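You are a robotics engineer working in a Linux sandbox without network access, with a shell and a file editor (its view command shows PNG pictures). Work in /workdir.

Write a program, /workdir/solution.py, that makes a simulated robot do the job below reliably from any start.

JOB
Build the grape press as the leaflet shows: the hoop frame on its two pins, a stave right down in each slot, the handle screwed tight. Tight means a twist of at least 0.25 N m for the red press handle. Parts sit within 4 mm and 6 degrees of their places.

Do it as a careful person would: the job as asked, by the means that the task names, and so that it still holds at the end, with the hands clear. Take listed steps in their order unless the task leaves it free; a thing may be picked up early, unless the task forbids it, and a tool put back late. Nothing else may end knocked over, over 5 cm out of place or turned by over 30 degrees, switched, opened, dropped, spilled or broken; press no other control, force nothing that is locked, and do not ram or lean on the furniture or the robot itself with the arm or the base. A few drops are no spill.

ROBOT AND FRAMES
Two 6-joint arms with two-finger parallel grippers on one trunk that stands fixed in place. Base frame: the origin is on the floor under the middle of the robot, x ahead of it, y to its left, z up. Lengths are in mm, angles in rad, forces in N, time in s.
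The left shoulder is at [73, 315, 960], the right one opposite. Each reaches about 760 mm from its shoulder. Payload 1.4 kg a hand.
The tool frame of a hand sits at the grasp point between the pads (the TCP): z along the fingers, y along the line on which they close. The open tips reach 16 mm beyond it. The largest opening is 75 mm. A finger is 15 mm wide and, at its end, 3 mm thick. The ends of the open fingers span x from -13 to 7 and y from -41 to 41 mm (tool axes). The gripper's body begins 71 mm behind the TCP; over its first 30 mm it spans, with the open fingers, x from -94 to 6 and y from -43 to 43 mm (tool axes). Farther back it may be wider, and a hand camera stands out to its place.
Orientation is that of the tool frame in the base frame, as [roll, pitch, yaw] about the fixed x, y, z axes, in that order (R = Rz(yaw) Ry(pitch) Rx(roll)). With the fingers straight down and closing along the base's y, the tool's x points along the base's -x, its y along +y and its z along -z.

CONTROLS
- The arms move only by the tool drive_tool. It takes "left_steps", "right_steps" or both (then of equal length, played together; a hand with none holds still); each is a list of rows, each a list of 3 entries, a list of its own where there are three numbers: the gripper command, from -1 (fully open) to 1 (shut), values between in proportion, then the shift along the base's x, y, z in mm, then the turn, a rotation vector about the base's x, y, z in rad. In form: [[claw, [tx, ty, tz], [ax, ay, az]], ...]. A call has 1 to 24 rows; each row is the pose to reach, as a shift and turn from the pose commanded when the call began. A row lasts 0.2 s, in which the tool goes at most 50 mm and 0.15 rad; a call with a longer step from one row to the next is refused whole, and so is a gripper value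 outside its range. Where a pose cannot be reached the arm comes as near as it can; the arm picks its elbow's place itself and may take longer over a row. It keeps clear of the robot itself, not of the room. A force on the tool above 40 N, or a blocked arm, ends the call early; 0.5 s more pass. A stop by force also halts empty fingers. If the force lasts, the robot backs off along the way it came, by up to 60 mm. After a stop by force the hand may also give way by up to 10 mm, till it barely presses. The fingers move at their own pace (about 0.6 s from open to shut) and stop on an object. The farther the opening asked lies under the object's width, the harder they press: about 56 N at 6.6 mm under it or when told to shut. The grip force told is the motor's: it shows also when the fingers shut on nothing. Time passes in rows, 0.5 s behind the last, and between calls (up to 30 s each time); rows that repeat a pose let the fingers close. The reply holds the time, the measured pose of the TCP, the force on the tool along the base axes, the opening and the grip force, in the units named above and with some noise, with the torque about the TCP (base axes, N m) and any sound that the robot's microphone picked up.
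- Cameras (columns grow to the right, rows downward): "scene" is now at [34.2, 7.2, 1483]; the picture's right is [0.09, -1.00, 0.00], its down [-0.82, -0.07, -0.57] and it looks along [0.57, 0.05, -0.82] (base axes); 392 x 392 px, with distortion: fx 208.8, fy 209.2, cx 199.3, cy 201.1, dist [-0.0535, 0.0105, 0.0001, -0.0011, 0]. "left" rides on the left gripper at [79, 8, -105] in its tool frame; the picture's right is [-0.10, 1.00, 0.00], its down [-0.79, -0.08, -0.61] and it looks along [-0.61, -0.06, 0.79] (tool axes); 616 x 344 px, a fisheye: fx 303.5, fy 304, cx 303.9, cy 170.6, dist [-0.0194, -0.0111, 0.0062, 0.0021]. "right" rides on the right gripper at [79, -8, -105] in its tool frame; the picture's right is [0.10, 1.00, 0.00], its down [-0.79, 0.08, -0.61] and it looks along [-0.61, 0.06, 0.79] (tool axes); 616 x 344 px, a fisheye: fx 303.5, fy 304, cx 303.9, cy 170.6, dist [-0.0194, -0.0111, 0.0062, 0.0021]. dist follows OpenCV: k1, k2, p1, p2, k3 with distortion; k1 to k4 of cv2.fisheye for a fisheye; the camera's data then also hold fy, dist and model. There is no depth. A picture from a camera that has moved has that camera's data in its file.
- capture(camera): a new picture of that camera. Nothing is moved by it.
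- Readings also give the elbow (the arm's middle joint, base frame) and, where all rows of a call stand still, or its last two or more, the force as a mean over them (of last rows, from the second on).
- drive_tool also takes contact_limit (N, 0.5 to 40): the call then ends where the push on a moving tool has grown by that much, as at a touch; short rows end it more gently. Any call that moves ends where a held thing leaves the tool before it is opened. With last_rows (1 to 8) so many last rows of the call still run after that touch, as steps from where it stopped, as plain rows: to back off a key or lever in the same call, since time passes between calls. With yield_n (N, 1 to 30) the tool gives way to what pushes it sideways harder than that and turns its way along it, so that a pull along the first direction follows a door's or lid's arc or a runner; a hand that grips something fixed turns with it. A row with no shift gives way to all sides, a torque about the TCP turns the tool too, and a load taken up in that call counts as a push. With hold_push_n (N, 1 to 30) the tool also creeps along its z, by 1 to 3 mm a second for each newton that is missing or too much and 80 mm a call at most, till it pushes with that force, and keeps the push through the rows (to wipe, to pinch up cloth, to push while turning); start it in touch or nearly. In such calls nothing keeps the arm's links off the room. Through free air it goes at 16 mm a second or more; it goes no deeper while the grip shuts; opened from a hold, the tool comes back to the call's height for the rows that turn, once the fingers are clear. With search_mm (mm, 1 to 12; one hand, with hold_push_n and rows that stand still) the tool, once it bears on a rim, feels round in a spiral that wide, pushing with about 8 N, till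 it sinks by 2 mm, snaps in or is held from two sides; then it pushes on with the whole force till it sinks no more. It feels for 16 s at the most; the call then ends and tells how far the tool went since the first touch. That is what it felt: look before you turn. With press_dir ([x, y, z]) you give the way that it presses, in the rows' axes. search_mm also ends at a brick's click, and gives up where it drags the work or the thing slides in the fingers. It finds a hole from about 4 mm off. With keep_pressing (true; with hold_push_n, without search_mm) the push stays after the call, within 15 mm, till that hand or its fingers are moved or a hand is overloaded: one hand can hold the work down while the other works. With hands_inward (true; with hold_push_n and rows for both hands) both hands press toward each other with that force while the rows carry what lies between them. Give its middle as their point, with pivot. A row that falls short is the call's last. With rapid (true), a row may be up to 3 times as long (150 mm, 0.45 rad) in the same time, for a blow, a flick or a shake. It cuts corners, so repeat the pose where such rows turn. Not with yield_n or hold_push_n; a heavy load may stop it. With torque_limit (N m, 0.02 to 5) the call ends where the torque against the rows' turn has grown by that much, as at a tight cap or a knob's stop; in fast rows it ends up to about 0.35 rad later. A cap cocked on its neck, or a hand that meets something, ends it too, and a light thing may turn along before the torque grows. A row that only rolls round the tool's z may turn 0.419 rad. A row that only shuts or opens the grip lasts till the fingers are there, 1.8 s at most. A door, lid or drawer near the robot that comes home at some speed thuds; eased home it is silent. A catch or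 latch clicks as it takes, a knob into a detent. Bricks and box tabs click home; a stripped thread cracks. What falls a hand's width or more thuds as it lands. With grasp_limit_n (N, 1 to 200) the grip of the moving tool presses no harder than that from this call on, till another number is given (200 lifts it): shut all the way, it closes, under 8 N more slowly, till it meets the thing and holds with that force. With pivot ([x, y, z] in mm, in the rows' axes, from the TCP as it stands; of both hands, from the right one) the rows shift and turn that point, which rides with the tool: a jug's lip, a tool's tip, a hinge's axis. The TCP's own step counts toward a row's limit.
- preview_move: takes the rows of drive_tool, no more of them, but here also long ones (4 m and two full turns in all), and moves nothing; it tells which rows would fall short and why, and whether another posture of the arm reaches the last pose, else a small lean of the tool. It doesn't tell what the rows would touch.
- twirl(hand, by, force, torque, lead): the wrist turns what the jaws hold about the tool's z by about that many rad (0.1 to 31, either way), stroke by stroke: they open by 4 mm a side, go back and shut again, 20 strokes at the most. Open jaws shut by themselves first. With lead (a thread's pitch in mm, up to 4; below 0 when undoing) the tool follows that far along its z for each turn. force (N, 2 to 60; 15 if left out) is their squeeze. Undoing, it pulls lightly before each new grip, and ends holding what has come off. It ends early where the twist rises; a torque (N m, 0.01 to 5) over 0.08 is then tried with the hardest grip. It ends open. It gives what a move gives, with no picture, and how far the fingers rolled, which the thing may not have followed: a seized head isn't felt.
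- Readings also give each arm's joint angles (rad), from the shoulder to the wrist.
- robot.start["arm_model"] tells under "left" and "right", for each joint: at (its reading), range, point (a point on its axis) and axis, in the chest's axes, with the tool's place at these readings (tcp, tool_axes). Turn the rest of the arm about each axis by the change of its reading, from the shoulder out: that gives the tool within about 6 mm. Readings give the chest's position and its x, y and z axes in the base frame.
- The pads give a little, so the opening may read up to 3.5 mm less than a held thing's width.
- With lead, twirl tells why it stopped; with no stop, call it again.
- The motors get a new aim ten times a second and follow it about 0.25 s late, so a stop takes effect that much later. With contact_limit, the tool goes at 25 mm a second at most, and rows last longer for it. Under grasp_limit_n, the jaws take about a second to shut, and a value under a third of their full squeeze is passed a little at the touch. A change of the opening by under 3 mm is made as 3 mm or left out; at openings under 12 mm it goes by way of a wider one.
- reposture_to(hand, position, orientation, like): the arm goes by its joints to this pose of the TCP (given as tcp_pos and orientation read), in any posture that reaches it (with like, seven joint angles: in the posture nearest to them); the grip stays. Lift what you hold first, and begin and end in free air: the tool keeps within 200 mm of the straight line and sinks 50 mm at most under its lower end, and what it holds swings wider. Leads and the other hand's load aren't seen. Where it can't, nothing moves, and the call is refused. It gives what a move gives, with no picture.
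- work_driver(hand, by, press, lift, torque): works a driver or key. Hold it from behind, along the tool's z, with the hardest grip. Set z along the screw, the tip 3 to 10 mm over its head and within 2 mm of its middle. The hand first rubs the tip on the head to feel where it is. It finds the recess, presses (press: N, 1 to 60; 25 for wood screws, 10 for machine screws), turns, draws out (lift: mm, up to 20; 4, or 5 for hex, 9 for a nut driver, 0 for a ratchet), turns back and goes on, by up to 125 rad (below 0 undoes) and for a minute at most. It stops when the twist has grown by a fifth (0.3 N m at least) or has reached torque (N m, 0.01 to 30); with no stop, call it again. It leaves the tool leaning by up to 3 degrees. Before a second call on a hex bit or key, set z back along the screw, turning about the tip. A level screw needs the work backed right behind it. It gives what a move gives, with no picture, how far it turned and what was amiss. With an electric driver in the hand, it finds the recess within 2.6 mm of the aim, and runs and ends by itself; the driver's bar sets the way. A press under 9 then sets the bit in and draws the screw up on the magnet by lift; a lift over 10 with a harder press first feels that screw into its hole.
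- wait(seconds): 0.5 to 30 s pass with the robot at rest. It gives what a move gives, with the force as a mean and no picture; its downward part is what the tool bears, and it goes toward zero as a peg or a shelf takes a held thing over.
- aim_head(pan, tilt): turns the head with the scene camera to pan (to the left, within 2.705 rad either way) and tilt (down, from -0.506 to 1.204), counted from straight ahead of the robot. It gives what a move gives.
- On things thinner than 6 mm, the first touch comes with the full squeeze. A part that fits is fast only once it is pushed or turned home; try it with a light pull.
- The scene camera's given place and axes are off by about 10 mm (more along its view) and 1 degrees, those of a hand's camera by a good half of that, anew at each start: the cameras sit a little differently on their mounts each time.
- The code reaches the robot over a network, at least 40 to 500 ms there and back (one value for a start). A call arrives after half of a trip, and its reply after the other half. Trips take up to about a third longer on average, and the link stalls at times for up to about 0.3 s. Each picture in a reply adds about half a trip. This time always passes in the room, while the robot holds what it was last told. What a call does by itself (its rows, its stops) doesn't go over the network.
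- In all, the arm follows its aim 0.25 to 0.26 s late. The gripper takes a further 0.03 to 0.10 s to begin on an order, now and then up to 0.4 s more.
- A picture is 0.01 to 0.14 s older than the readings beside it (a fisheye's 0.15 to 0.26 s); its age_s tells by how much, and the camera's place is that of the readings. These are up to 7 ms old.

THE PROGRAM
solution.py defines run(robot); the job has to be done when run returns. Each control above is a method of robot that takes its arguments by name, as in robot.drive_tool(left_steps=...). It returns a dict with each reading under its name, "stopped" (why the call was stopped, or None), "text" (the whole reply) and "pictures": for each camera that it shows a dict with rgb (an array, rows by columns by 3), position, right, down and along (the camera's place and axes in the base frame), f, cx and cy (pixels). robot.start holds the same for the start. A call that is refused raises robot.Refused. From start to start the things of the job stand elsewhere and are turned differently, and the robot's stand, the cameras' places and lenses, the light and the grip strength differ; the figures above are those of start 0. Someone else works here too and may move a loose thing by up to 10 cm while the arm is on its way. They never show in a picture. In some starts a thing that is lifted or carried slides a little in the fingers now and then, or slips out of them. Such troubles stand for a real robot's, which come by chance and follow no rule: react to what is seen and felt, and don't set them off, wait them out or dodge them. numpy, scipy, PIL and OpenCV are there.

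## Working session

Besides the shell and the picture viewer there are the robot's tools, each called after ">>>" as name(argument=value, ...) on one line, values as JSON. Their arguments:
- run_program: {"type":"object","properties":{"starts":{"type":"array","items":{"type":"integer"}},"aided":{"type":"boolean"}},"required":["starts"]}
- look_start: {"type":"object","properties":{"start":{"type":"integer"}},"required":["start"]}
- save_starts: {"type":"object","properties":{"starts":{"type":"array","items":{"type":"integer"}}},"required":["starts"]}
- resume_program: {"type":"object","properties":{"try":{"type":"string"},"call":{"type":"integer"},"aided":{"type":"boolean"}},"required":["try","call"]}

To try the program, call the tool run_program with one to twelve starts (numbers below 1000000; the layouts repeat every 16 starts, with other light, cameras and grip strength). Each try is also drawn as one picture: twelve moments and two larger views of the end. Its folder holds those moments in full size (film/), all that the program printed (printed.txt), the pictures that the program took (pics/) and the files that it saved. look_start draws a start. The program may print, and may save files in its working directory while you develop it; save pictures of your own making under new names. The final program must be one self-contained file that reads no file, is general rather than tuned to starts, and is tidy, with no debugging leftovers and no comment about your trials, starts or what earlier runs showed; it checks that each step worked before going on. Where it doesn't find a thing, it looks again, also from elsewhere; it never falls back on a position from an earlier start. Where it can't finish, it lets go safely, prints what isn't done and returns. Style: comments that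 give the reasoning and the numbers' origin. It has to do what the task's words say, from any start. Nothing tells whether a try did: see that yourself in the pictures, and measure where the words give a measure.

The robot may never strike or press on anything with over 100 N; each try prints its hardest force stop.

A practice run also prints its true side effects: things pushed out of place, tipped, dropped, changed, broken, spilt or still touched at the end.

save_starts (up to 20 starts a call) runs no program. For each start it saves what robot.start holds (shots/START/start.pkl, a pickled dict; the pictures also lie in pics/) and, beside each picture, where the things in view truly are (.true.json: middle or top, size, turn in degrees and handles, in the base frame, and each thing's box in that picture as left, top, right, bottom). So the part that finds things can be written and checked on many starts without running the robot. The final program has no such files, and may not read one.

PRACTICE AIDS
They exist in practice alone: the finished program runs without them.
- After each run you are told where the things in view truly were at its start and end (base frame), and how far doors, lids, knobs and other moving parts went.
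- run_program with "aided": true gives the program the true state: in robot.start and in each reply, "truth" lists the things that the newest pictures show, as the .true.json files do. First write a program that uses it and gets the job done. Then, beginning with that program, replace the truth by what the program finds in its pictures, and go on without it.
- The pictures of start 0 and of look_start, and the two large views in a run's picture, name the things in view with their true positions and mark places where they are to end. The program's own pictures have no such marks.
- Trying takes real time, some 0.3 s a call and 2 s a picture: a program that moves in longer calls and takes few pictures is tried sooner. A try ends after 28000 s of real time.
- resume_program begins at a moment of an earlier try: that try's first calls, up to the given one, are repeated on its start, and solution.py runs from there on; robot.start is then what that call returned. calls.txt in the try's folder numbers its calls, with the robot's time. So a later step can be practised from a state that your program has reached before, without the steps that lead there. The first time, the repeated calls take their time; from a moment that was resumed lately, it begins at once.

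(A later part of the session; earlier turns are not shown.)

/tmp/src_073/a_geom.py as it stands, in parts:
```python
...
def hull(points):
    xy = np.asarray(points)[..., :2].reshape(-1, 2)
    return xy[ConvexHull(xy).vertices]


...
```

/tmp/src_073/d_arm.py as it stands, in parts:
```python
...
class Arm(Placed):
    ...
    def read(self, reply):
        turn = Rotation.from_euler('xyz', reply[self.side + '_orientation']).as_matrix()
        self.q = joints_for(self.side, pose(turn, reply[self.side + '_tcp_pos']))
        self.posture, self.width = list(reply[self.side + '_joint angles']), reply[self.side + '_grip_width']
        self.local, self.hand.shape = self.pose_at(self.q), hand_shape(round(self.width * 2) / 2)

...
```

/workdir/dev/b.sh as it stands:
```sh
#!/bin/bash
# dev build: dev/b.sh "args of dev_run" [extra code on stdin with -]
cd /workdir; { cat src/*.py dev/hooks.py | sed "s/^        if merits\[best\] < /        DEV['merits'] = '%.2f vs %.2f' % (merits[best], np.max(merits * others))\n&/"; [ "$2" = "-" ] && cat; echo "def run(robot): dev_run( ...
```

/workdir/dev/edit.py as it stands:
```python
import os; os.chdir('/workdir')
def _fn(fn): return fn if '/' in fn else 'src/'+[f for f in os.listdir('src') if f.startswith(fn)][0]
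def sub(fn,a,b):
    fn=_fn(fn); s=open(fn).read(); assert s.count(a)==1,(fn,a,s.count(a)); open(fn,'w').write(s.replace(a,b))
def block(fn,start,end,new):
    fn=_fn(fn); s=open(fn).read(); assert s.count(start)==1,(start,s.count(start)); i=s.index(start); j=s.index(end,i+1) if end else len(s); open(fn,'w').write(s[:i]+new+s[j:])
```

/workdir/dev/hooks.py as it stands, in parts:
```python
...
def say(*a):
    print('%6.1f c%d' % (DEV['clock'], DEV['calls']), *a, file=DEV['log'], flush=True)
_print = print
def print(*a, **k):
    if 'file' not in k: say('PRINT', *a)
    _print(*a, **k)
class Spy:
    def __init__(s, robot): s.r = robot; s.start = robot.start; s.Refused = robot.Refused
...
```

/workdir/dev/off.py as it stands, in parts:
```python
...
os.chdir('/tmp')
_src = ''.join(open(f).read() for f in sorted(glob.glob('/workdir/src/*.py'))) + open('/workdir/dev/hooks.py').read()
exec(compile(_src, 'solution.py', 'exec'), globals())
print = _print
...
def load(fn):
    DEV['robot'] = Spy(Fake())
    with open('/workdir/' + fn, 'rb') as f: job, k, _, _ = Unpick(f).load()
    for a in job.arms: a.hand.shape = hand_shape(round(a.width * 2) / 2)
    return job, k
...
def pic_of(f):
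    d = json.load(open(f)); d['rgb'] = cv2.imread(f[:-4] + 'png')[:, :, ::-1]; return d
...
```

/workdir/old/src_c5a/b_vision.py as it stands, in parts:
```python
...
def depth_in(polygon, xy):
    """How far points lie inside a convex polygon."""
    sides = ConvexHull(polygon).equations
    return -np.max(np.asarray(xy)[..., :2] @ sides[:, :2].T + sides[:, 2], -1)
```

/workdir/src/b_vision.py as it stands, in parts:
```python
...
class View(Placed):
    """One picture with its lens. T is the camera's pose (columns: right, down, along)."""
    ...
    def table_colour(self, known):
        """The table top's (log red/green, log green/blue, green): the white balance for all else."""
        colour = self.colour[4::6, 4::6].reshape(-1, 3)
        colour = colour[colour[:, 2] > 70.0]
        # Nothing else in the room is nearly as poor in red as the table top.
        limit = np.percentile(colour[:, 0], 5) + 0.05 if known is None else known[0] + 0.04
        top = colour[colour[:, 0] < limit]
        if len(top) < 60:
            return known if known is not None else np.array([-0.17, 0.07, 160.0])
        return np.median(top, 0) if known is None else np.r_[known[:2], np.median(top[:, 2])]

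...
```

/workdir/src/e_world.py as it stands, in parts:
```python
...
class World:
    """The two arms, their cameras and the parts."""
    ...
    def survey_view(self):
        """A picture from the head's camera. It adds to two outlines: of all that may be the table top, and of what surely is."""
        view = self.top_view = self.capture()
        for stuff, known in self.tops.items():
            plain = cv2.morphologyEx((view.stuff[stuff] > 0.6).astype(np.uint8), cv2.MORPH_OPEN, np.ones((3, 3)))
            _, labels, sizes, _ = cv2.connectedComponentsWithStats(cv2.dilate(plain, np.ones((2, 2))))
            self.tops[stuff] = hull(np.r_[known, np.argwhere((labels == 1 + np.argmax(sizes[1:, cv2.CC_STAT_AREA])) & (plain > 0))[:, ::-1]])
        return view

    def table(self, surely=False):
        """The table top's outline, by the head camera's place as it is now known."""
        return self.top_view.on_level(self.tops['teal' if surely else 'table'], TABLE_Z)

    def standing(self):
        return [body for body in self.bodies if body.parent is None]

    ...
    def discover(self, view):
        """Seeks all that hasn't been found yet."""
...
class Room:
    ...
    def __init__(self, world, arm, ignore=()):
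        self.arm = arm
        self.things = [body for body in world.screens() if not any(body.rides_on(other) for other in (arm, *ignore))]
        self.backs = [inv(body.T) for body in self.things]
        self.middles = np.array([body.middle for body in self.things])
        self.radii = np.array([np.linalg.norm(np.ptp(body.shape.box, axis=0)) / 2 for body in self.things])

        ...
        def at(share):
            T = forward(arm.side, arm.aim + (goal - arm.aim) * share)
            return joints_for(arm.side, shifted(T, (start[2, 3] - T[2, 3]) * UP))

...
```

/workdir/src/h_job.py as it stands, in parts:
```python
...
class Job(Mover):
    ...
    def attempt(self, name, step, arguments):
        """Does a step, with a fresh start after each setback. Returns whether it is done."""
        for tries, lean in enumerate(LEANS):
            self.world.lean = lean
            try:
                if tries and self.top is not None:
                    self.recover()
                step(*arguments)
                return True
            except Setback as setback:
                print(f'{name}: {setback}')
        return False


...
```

View /workdir/dev/m.png

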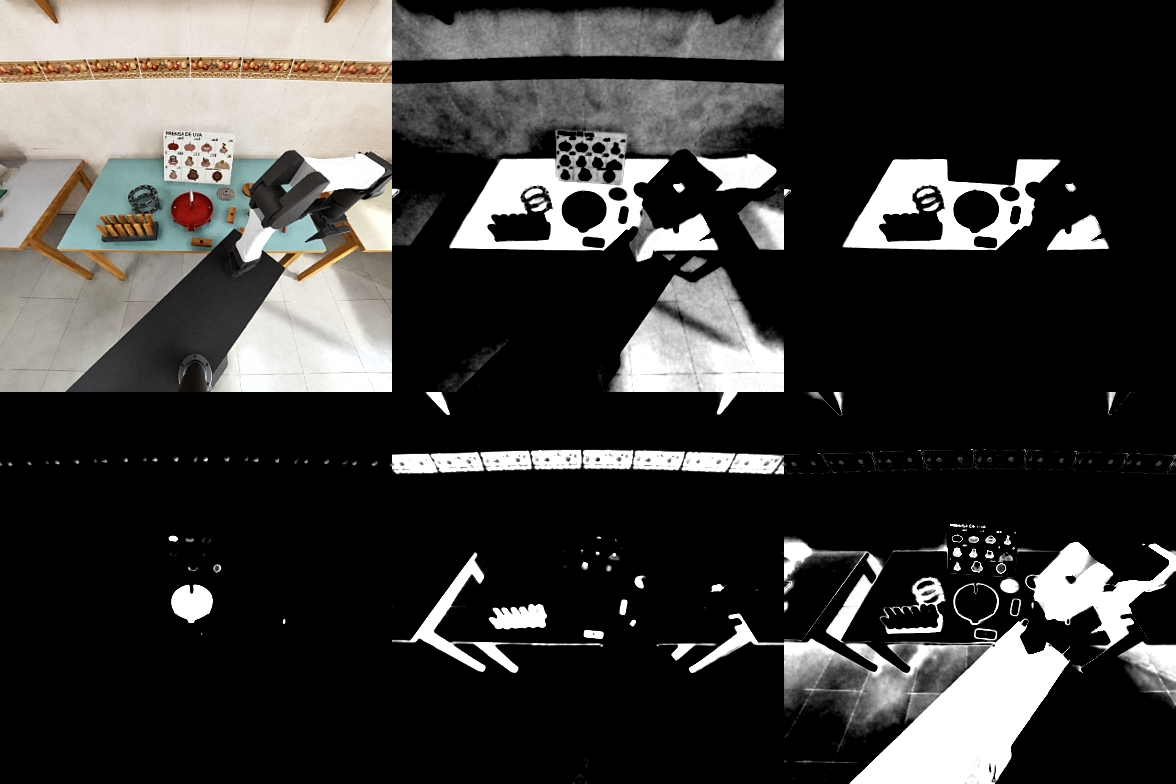

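```bash
cd /workdir; cat > /tmp/e.py <<'E'
exec(open('/workdir/dev/edit.py').read())
sub('e','''            _, labels, sizes, _ = cv2.connectedComponentsWithStats(cv2.dilate(plain, np.ones((2, 2))))
            self.tops[stuff] = hull(np.r_[known, np.argwhere((labels == 1 + np.argmax(sizes[1:, cv2.CC_STAT_AREA])) & (plain > 0))[:, ::-1]])
''','''            labels = cv2.connectedComponents(cv2.dilate(plain, np.ones((2, 2))))[1] * plain
            top = np.argmax(np.bincount(labels.ravel(), (view.stuff['teal'] * plain).ravel()))  # a sunlit floor may make a larger patch
            self.tops[stuff] = hull(np.r_[known, np.argwhere(labels == top)[:, ::-1]])
''')
sub('e',"self.middles = np.array([body.middle for body in self.things])","self.middles = np.reshape([body.middle for body in self.things], (-1, 3))")
E
python /tmp/e.py; grep -n "def on_level" -A8 src/b_vision.py; cat > /tmp/t8.py <<'E'
exec(open('/workdir/dev/off.py').read())
import re
class W(World):
    def __init__(s,f): s.f=f; s.tops={'table': np.zeros((0, 2)), 'teal': np.zeros((0, 2))}
    def capture(s,arm=None): return View(pic_of(s.f))
rows={}
for d in sorted(glob.glob('/workdir/runs/0*_start*')):
    fs=sorted(glob.glob(d+'/pics/*_scene.json')); n=int(d.split('start')[1])
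    if len(fs)<2 or n in rows or int(fs[1][-14:-11])>20: continue
    w=W(fs[1]); v=w.survey_view(); c=v.colour[4::6,4::6].reshape(-1,3); c=c[c[:,2]>70]
    a=[cv2.contourArea(w.table(s)[:,:2].astype(np.float32))/1e6 for s in (False,True)]
    rows[n]=(np.mean(c[:,0]<v.teal[0]+0.06),*a,v.teal[0],v.teal[2],depth_in(w.table(),w.table(True)).min())
R=np.array([[n,*r] for n,r in rows.items()]); np.set_printoptions(precision=2); print(len(R)); print(np.percentile(R[:,1:],[0,5,50,95,100],axis=0))
for k in (1,2,3,6): print(k,R[np.argsort(R[:,k])[:3]])
for k in (2,3): print(-k,R[np.argsort(-R[:,k])[:4]])
E
python /tmp/t8.py; grep -n "left the tool" -B9 -A3 runs/076_start240/log.txt | tail -14 | cut -c1-200
```

```text
119:    def on_level(self, uv, z):
120-        d = self.rays(uv)
121-        return self.at + d * ((z - self.at[2]) / np.minimum(d[:, 2], -1e-3))[:, None]
122-
123-    def inside(self, uv, margin=3.0):
124-        h, w = self.rgb.shape[:2]
125-        ok = (uv[..., 0] > margin) & (uv[..., 0] < w - 1 - margin) & (uv[..., 1] > margin) & (uv[..., 1] < h - 1 - margin)
126-        if self.fisheye:  # the lens's circle ends a little over 310 px from the centre
127-            ok &= np.linalg.norm(uv - self.centre, axis=-1) < 300.0
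108
[[  0.06   0.8    0.26  -0.29  99.39   0.  ]
 [  0.09   0.87   0.74  -0.23 134.46   0.  ]
 [  0.14   1.01   0.91  -0.18 164.06   0.  ]
 [  0.22   4.77   0.97  -0.11 187.94   1.37]
 [  0.27   9.42   1.02  -0.08 213.01   3.01]]
1 [[182.     0.06   1.11   0.37  -0.2  169.1    2.55]
 [118.     0.07   0.86   0.71  -0.2  150.21  -0.  ]
 [249.     0.07   1.04   0.74  -0.23 164.79   0.06]]
2 [[233.     0.09   0.8    0.72  -0.17 146.55  -0.  ]
 [165.     0.13   0.84   0.82  -0.12 157.75   0.01]
 [139.     0.09   0.86   0.84  -0.22 161.28  -0.  ]]
3 [[125.     0.11   0.97   0.26  -0.23 153.03   2.08]
 [182.     0.06   1.11   0.37  -0.2  169.1    2.55]
 [199.     0.09   5.     0.57  -0.17 141.89   0.  ]]
6 [[117.     0.19   1.01   0.93  -0.17 169.68  -0.  ]
 [115.     0.19   0.95   0.93  -0.18 163.62  -0.  ]
 [118.     0.07   0.86   0.71  -0.2  150.21  -0.  ]]
-2 [[204.     0.17   9.42   0.92  -0.12 199.78   2.04]
 [208.     0.17   8.61   0.89  -0.1  213.01   0.  ]
 [247.     0.13   8.61   0.93  -0.14 172.91   0.63]
 [220.     0.23   7.06   0.88  -0.13 161.66   0.  ]]
-3 [[171.     0.15   1.49   1.02  -0.16 198.17   0.01]
 [198.     0.18   1.02   1.01  -0.14 164.64   0.  ]
 [224.     0.12   1.41   0.99  -0.12 189.1    1.28]
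 [235.     0.19   1.     0.99  -0.2  167.53   0.01]]
267- 617.4 c302   settle left 1 at [393.9 587.  873.8] miss [-0.1  0.6  0.7] [4.1 0.3 5.9] lag [-1.6 -0.3 -1.8  1.6  7.3  4.4]
268- 617.4 c303 look 73 left fram:0.70/697(2.3,0.7)
269- 620.2 c304   settle left 1 at [393.  587.9 848.5] miss [0.5 0.5 1.1] [ 4.3 -4.8  0.5] lag [-0.1 -3.   2.5 -6.1  1.   0. ]
270- 620.2 c305 look 74 left fram:0.75/680(0.6,0.1)
271- 624.6 c307   settle left 2 at [392.6 587.2 847.2] miss [0.7 1.4 2.4] [ 5.9 -5.5  0.9] lag [ 1.1 -3.9 -0.8 -3.9  1.5 -1.4]
272- 627.1 c309   slide [ -0.  -0. -30.] short [1.8 0.7 1.5] F [-0.5, -0.6, 1.3] lag [ -2.1  -2.    2.  -11.    2.5  -1.9]
273- 628.4 c310   grip 0.0 -> 16.6 at [392.6 588.1 818.2]
274- 630.5 c311   slide [ 0.  0. 55.] short [-1.2 -0.4  0.6] F [-0.6, -0.2, -4.7] lag [-2.7 -1.8 -0.6  6.3  8.2 -5.9]
275- 630.5 c312 look 75 left fram:0.65/750(2.2,0.7)
276: 634.1 c314 REPLY drive_tool stopped in row 7 (left hand): the held thing left the tool;  [([414.6, 606.6, 1071.7], [-1.8, -1.2, -0.6])] {} []
277: 634.1 c314 PRINT frame: stopped in row 7 (left hand): the held thing left the tool; the commanded pose is now the measured one
278- 639.8 c318 look 76 scene rack:0.67/1810(0.1,0.0) base:0.78/969(0.1,0.0) handl:0.85/152(0.1,0.0) coll:0.83/89(0.1,0.0)
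279- 639.8 c318    as frame 0.00
280- 639.8 c318   locate frame False [0. 0.] -> [0. 0.] yaw 0
```

```bash
cd /workdir; cat > /tmp/e.py <<'E'
exec(open('/workdir/dev/edit.py').read())
sub('b',"np.percentile(colour[:, 0], 5) + 0.05","np.percentile(colour[:, 0], 3) + 0.06")
sub('h','''            except Setback as setback:
                print(f'{name}: {setback}')
''','''            except Exception as trouble:  # foreseen or not, the safe way on is to put down, look and begin anew
                print(f'{name}: {trouble}')
''')
s=open('/workdir/dev/hooks.py').read()
s=s.replace("""    if 'file' not in k: say('PRINT', *a)
""","""    if 'file' not in k: say('PRINT', *a)
    if 'file' not in k and sys.exc_info()[0] not in (None, Setback): say(traceback.format_exc()); _print('UNFORESEEN')
""")
open('/workdir/dev/hooks.py','w').write(s)
E
python /tmp/e.py; python /tmp/t8.py | head -15; dev/b.sh ""
```

```text
108
[[  0.06   0.8    0.26  -0.29  99.7    0.  ]
 [  0.08   0.87   0.74  -0.23 134.55   0.  ]
 [  0.14   1.01   0.91  -0.18 162.81   0.  ]
 [  0.22   4.76   0.97  -0.11 187.98   1.3 ]
 [  0.27   9.42   1.02  -0.08 212.98   3.01]]
1 [[182.     0.06   1.11   0.37  -0.2  168.25   0.  ]
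 [192.     0.07   1.61   0.9   -0.16 147.79   0.  ]
 [118.     0.07   0.86   0.71  -0.2  150.17  -0.  ]]
2 [[233.     0.09   0.8    0.72  -0.17 146.75  -0.  ]
 [165.     0.13   0.84   0.82  -0.12 158.08   0.01]
 [139.     0.09   0.86   0.84  -0.22 161.38  -0.  ]]
3 [[125.     0.11   0.97   0.26  -0.23 153.02   2.18]
 [182.     0.06   1.11   0.37  -0.2  168.25   0.  ]
 [199.     0.09   4.99   0.57  -0.17 141.89   0.  ]]
```

```bash
cd /workdir; ls shots | wc -l; ls shots | tr '\n' ' '; ls shots/$(ls shots | head -1) shots/$(ls shots | head -1)/pics; ls dev; head -c 600 shots/$(ls shots | head -1)/pics/*scene.true.json
```

```text
16
0 1 10 11 12 13 14 15 2 3 4 5 6 7 8 9 shots/0:
pics
start.pkl

shots/0/pics:
000_left.json
000_left.png
000_left.true.json
000_right.json
000_right.png
000_right.true.json
000_scene.json
000_scene.png
000_scene.true.json
D.pkl
b.sh
ba.py
cam.py
dr.sh
dry.py
edit.py
end.py
gw.py
hooks.py
kin.py
l.sh
lay.pkl
lay.py
lib.py
m.png
m1.png
m2.png
map.py
mont.py
ms.py
off.py
ov.py
par.py
plot.py
rec.pkl
sheet.py
side.png
st.py
sub.py
sy.sh
syn.py
t1.py
t2.py
t3.py
t4.py
t5.py
t6.py
t7.py
tri.py
u1.py
u10.py
u2.py
u3.py
u4.py
u5.py
u6.py
u7.py
u9.py
v.py
w.py
x.sh
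xlib.py
{"time_s": 0.0, "things": [{"name": "grape press base", "centre": [635.0, 61.0, 830.0], "size": [224.0, 248.0, 180.0], "yaw": -88.0, "tilt": 0, "foot_top_z": [740.0, 920.0], "box": [174, 166, 208, 203]}, {"name": "steel strainer", "centre": [707.0, -171.0, 751.0], "size": [112.0, 112.0, 22.0], "yaw": -100.0, "tilt": 0, "foot_top_z": [740.0, 762.0]}, {"name": "round pressing board", "centre": [751.0, -352.0, 755.0], "size": [112.0, 112.0, 30.0], "yaw": 110.0, "tilt": 0, "foot_top_z": [740.0, 770.0]}, {"name": "pressing block", "centre": [510.0, -376.0, 749.0], "size": [96.0, 34.0, 18.0], "yaw":
```

>>> save_starts(starts=[1000,1001,1002,1003,1004,1005,1006,1007,1008,1009,1010,1011,1012,1013,1014,1015,1016,1017,1018,1019])

```text
shots/1000: start.pkl, pics/000_scene.true.json, pics/000_right.true.json, pics/000_left.true.json
shots/1001: start.pkl, pics/000_scene.true.json, pics/000_right.true.json, pics/000_left.true.json
shots/1002: start.pkl, pics/000_scene.true.json, pics/000_right.true.json, pics/000_left.true.json
shots/1003: start.pkl, pics/000_scene.true.json, pics/000_right.true.json, pics/000_left.true.json
shots/1004: start.pkl, pics/000_scene.true.json, pics/000_right.true.json, pics/000_left.true.json
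shots/1005: start.pkl, pics/000_scene.true.json, pics/000_right.true.json, pics/000_left.true.json
shots/1006: start.pkl, pics/000_scene.true.json, pics/000_right.true.json, pics/000_left.true.json
shots/1007: start.pkl, pics/000_scene.true.json, pics/000_right.true.json, pics/000_left.true.json
shots/1008: start.pkl, pics/000_scene.true.json, pics/000_right.true.json, pics/000_left.true.json
shots/1009: start.pkl, pics/000_scene.true.json, pics/000_right.true.json, pics/000_left.true.json
shots/1010: start.pkl, pics/000_scene.true.json, pics/000_right.true.json, pics/000_left.true.json
shots/1011: start.pkl, pics/000_scene.true.json, pics/000_right.true.json, pics/000_left.true.json
shots/1012: start.pkl, pics/000_scene.true.json, pics/000_right.true.json, pics/000_left.true.json
shots/1013: start.pkl, pics/000_scene.true.json, pics/000_right.true.json, pics/000_left.true.json
shots/1014: start.pkl, pics/000_scene.true.json, pics/000_right.true.json, pics/000_left.true.json
shots/1015: start.pkl, pics/000_scene.true.json, pics/000_right.true.json, pics/000_left.true.json
shots/1016: start.pkl, pics/000_scene.true.json, pics/000_right.true.json, pics/000_left.true.json
shots/1017: start.pkl, pics/000_scene.true.json, pics/000_right.true.json, pics/000_left.true.json
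shots/1018: start.pkl, pics/000_scene.true.json, pics/000_right.true.json, pics/000_left.true.json
shots/1019: start.pkl, pics/000_scene.true.json, pics/000_right.true.json, pics/000_left.true.json
```

```bash
cd /workdir; cat > dev/sv.py <<'E'
exec(open('/workdir/dev/off.py').read())
NAMES={'base':'base','strainer':'strainer','board':'board','block':'block','collar':'collar','frame':'frame','handle':'handle','rack':'rack'}
for n in sys.argv[1:]:
    st=pickle.load(open(f'/workdir/shots/{n}/start.pkl','rb')); tr=json.load(open(f'/workdir/shots/{n}/pics/000_scene.true.json'))['things']
    class R:
        start=st; Refused=Exception
        def capture(s,camera): return st
    w=World(R()); v=w.survey_view(); w.discover(v)
    false=[b.kind+str(b.at[:2].round()) for b in w.standing() if any(b.kind in t['name'] for t in tr) and not any(b.kind in t['name'] and np.hypot(*(np.array(t['centre'])-b.at)[:2])<70 for t in tr)]
    miss=[k for k in NAMES for t in tr if k in t['name'] and 'box' in t and not any(b.kind==k and np.hypot(*(np.array(t['centre'])-b.at)[:2])<70 for b in w.standing())]
    print(n,'teal',v.teal.round(2).tolist()[0].__round__(2),round(v.teal[2]),[round(float(View(st['pictures'][c]).teal[0]),2) for c in ('left','right')],'found',len(w.standing()),'MISS',miss,'FALSE',false,flush=True)
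E
(python dev/sv.py $(seq 1000 1009) > /tmp/a.txt 2>&1 & python dev/sv.py $(seq 1010 1019) > /tmp/b.txt 2>&1; wait); cat /tmp/a.txt /tmp/b.txt
```

```text
1000 teal -0.23 135 [-0.23, -0.22] found 10 MISS [] FALSE []
1001 teal -0.18 181 [-0.18, -0.18] found 6 MISS ['block'] FALSE []
1002 teal -0.17 193 [-0.13, -0.17] found 4 MISS ['collar'] FALSE []
1003 teal -0.21 144 [-0.21, -0.21] found 10 MISS [] FALSE []
1004 teal -0.21 180 [-0.23, -0.21] found 6 MISS ['strainer', 'board', 'collar', 'frame'] FALSE []
1005 teal -0.24 161 [-0.16, -0.14] found 9 MISS ['frame'] FALSE []
1006 teal -0.13 169 [-0.16, -0.14] found 9 MISS ['strainer'] FALSE []
1007 teal -0.21 176 [-0.19, -0.19] found 10 MISS [] FALSE []
1008 teal -0.19 171 [-0.19, -0.19] found 3 MISS ['base', 'strainer', 'block', 'block', 'collar'] FALSE []
1009 teal -0.15 201 [-0.16, -0.15] found 10 MISS [] FALSE []
1010 teal -0.14 148 [-0.2, -0.19] found 9 MISS ['board'] FALSE []
1011 teal -0.23 146 [-0.2, -0.21] found 10 MISS [] FALSE []
1012 teal -0.12 164 [-0.14, -0.11] found 10 MISS [] FALSE []
1013 teal -0.19 157 [-0.21, -0.21] found 3 MISS ['strainer', 'block', 'collar'] FALSE []
1014 teal -0.16 153 [-0.18, -0.2] found 10 MISS [] FALSE []
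1015 teal -0.18 141 [-0.2, -0.17] found 9 MISS ['block', 'collar'] FALSE ['strainer[798. 203.]', 'block[ 462. -236.]']
1016 teal -0.21 173 [-0.1, -0.2] found 4 MISS ['board', 'block', 'block', 'collar'] FALSE []
1017 teal -0.17 154 [-0.21, -0.21] found 5 MISS ['strainer'] FALSE []
1018 teal -0.14 163 [-0.18, -0.17] found 5 MISS ['strainer', 'block', 'block'] FALSE ['strainer[916.  83.]']
1019 teal -0.19 175 [-0.17, -0.16] found 6 MISS ['strainer', 'block', 'block'] FALSE ['strainer[1059.   92.]']
```

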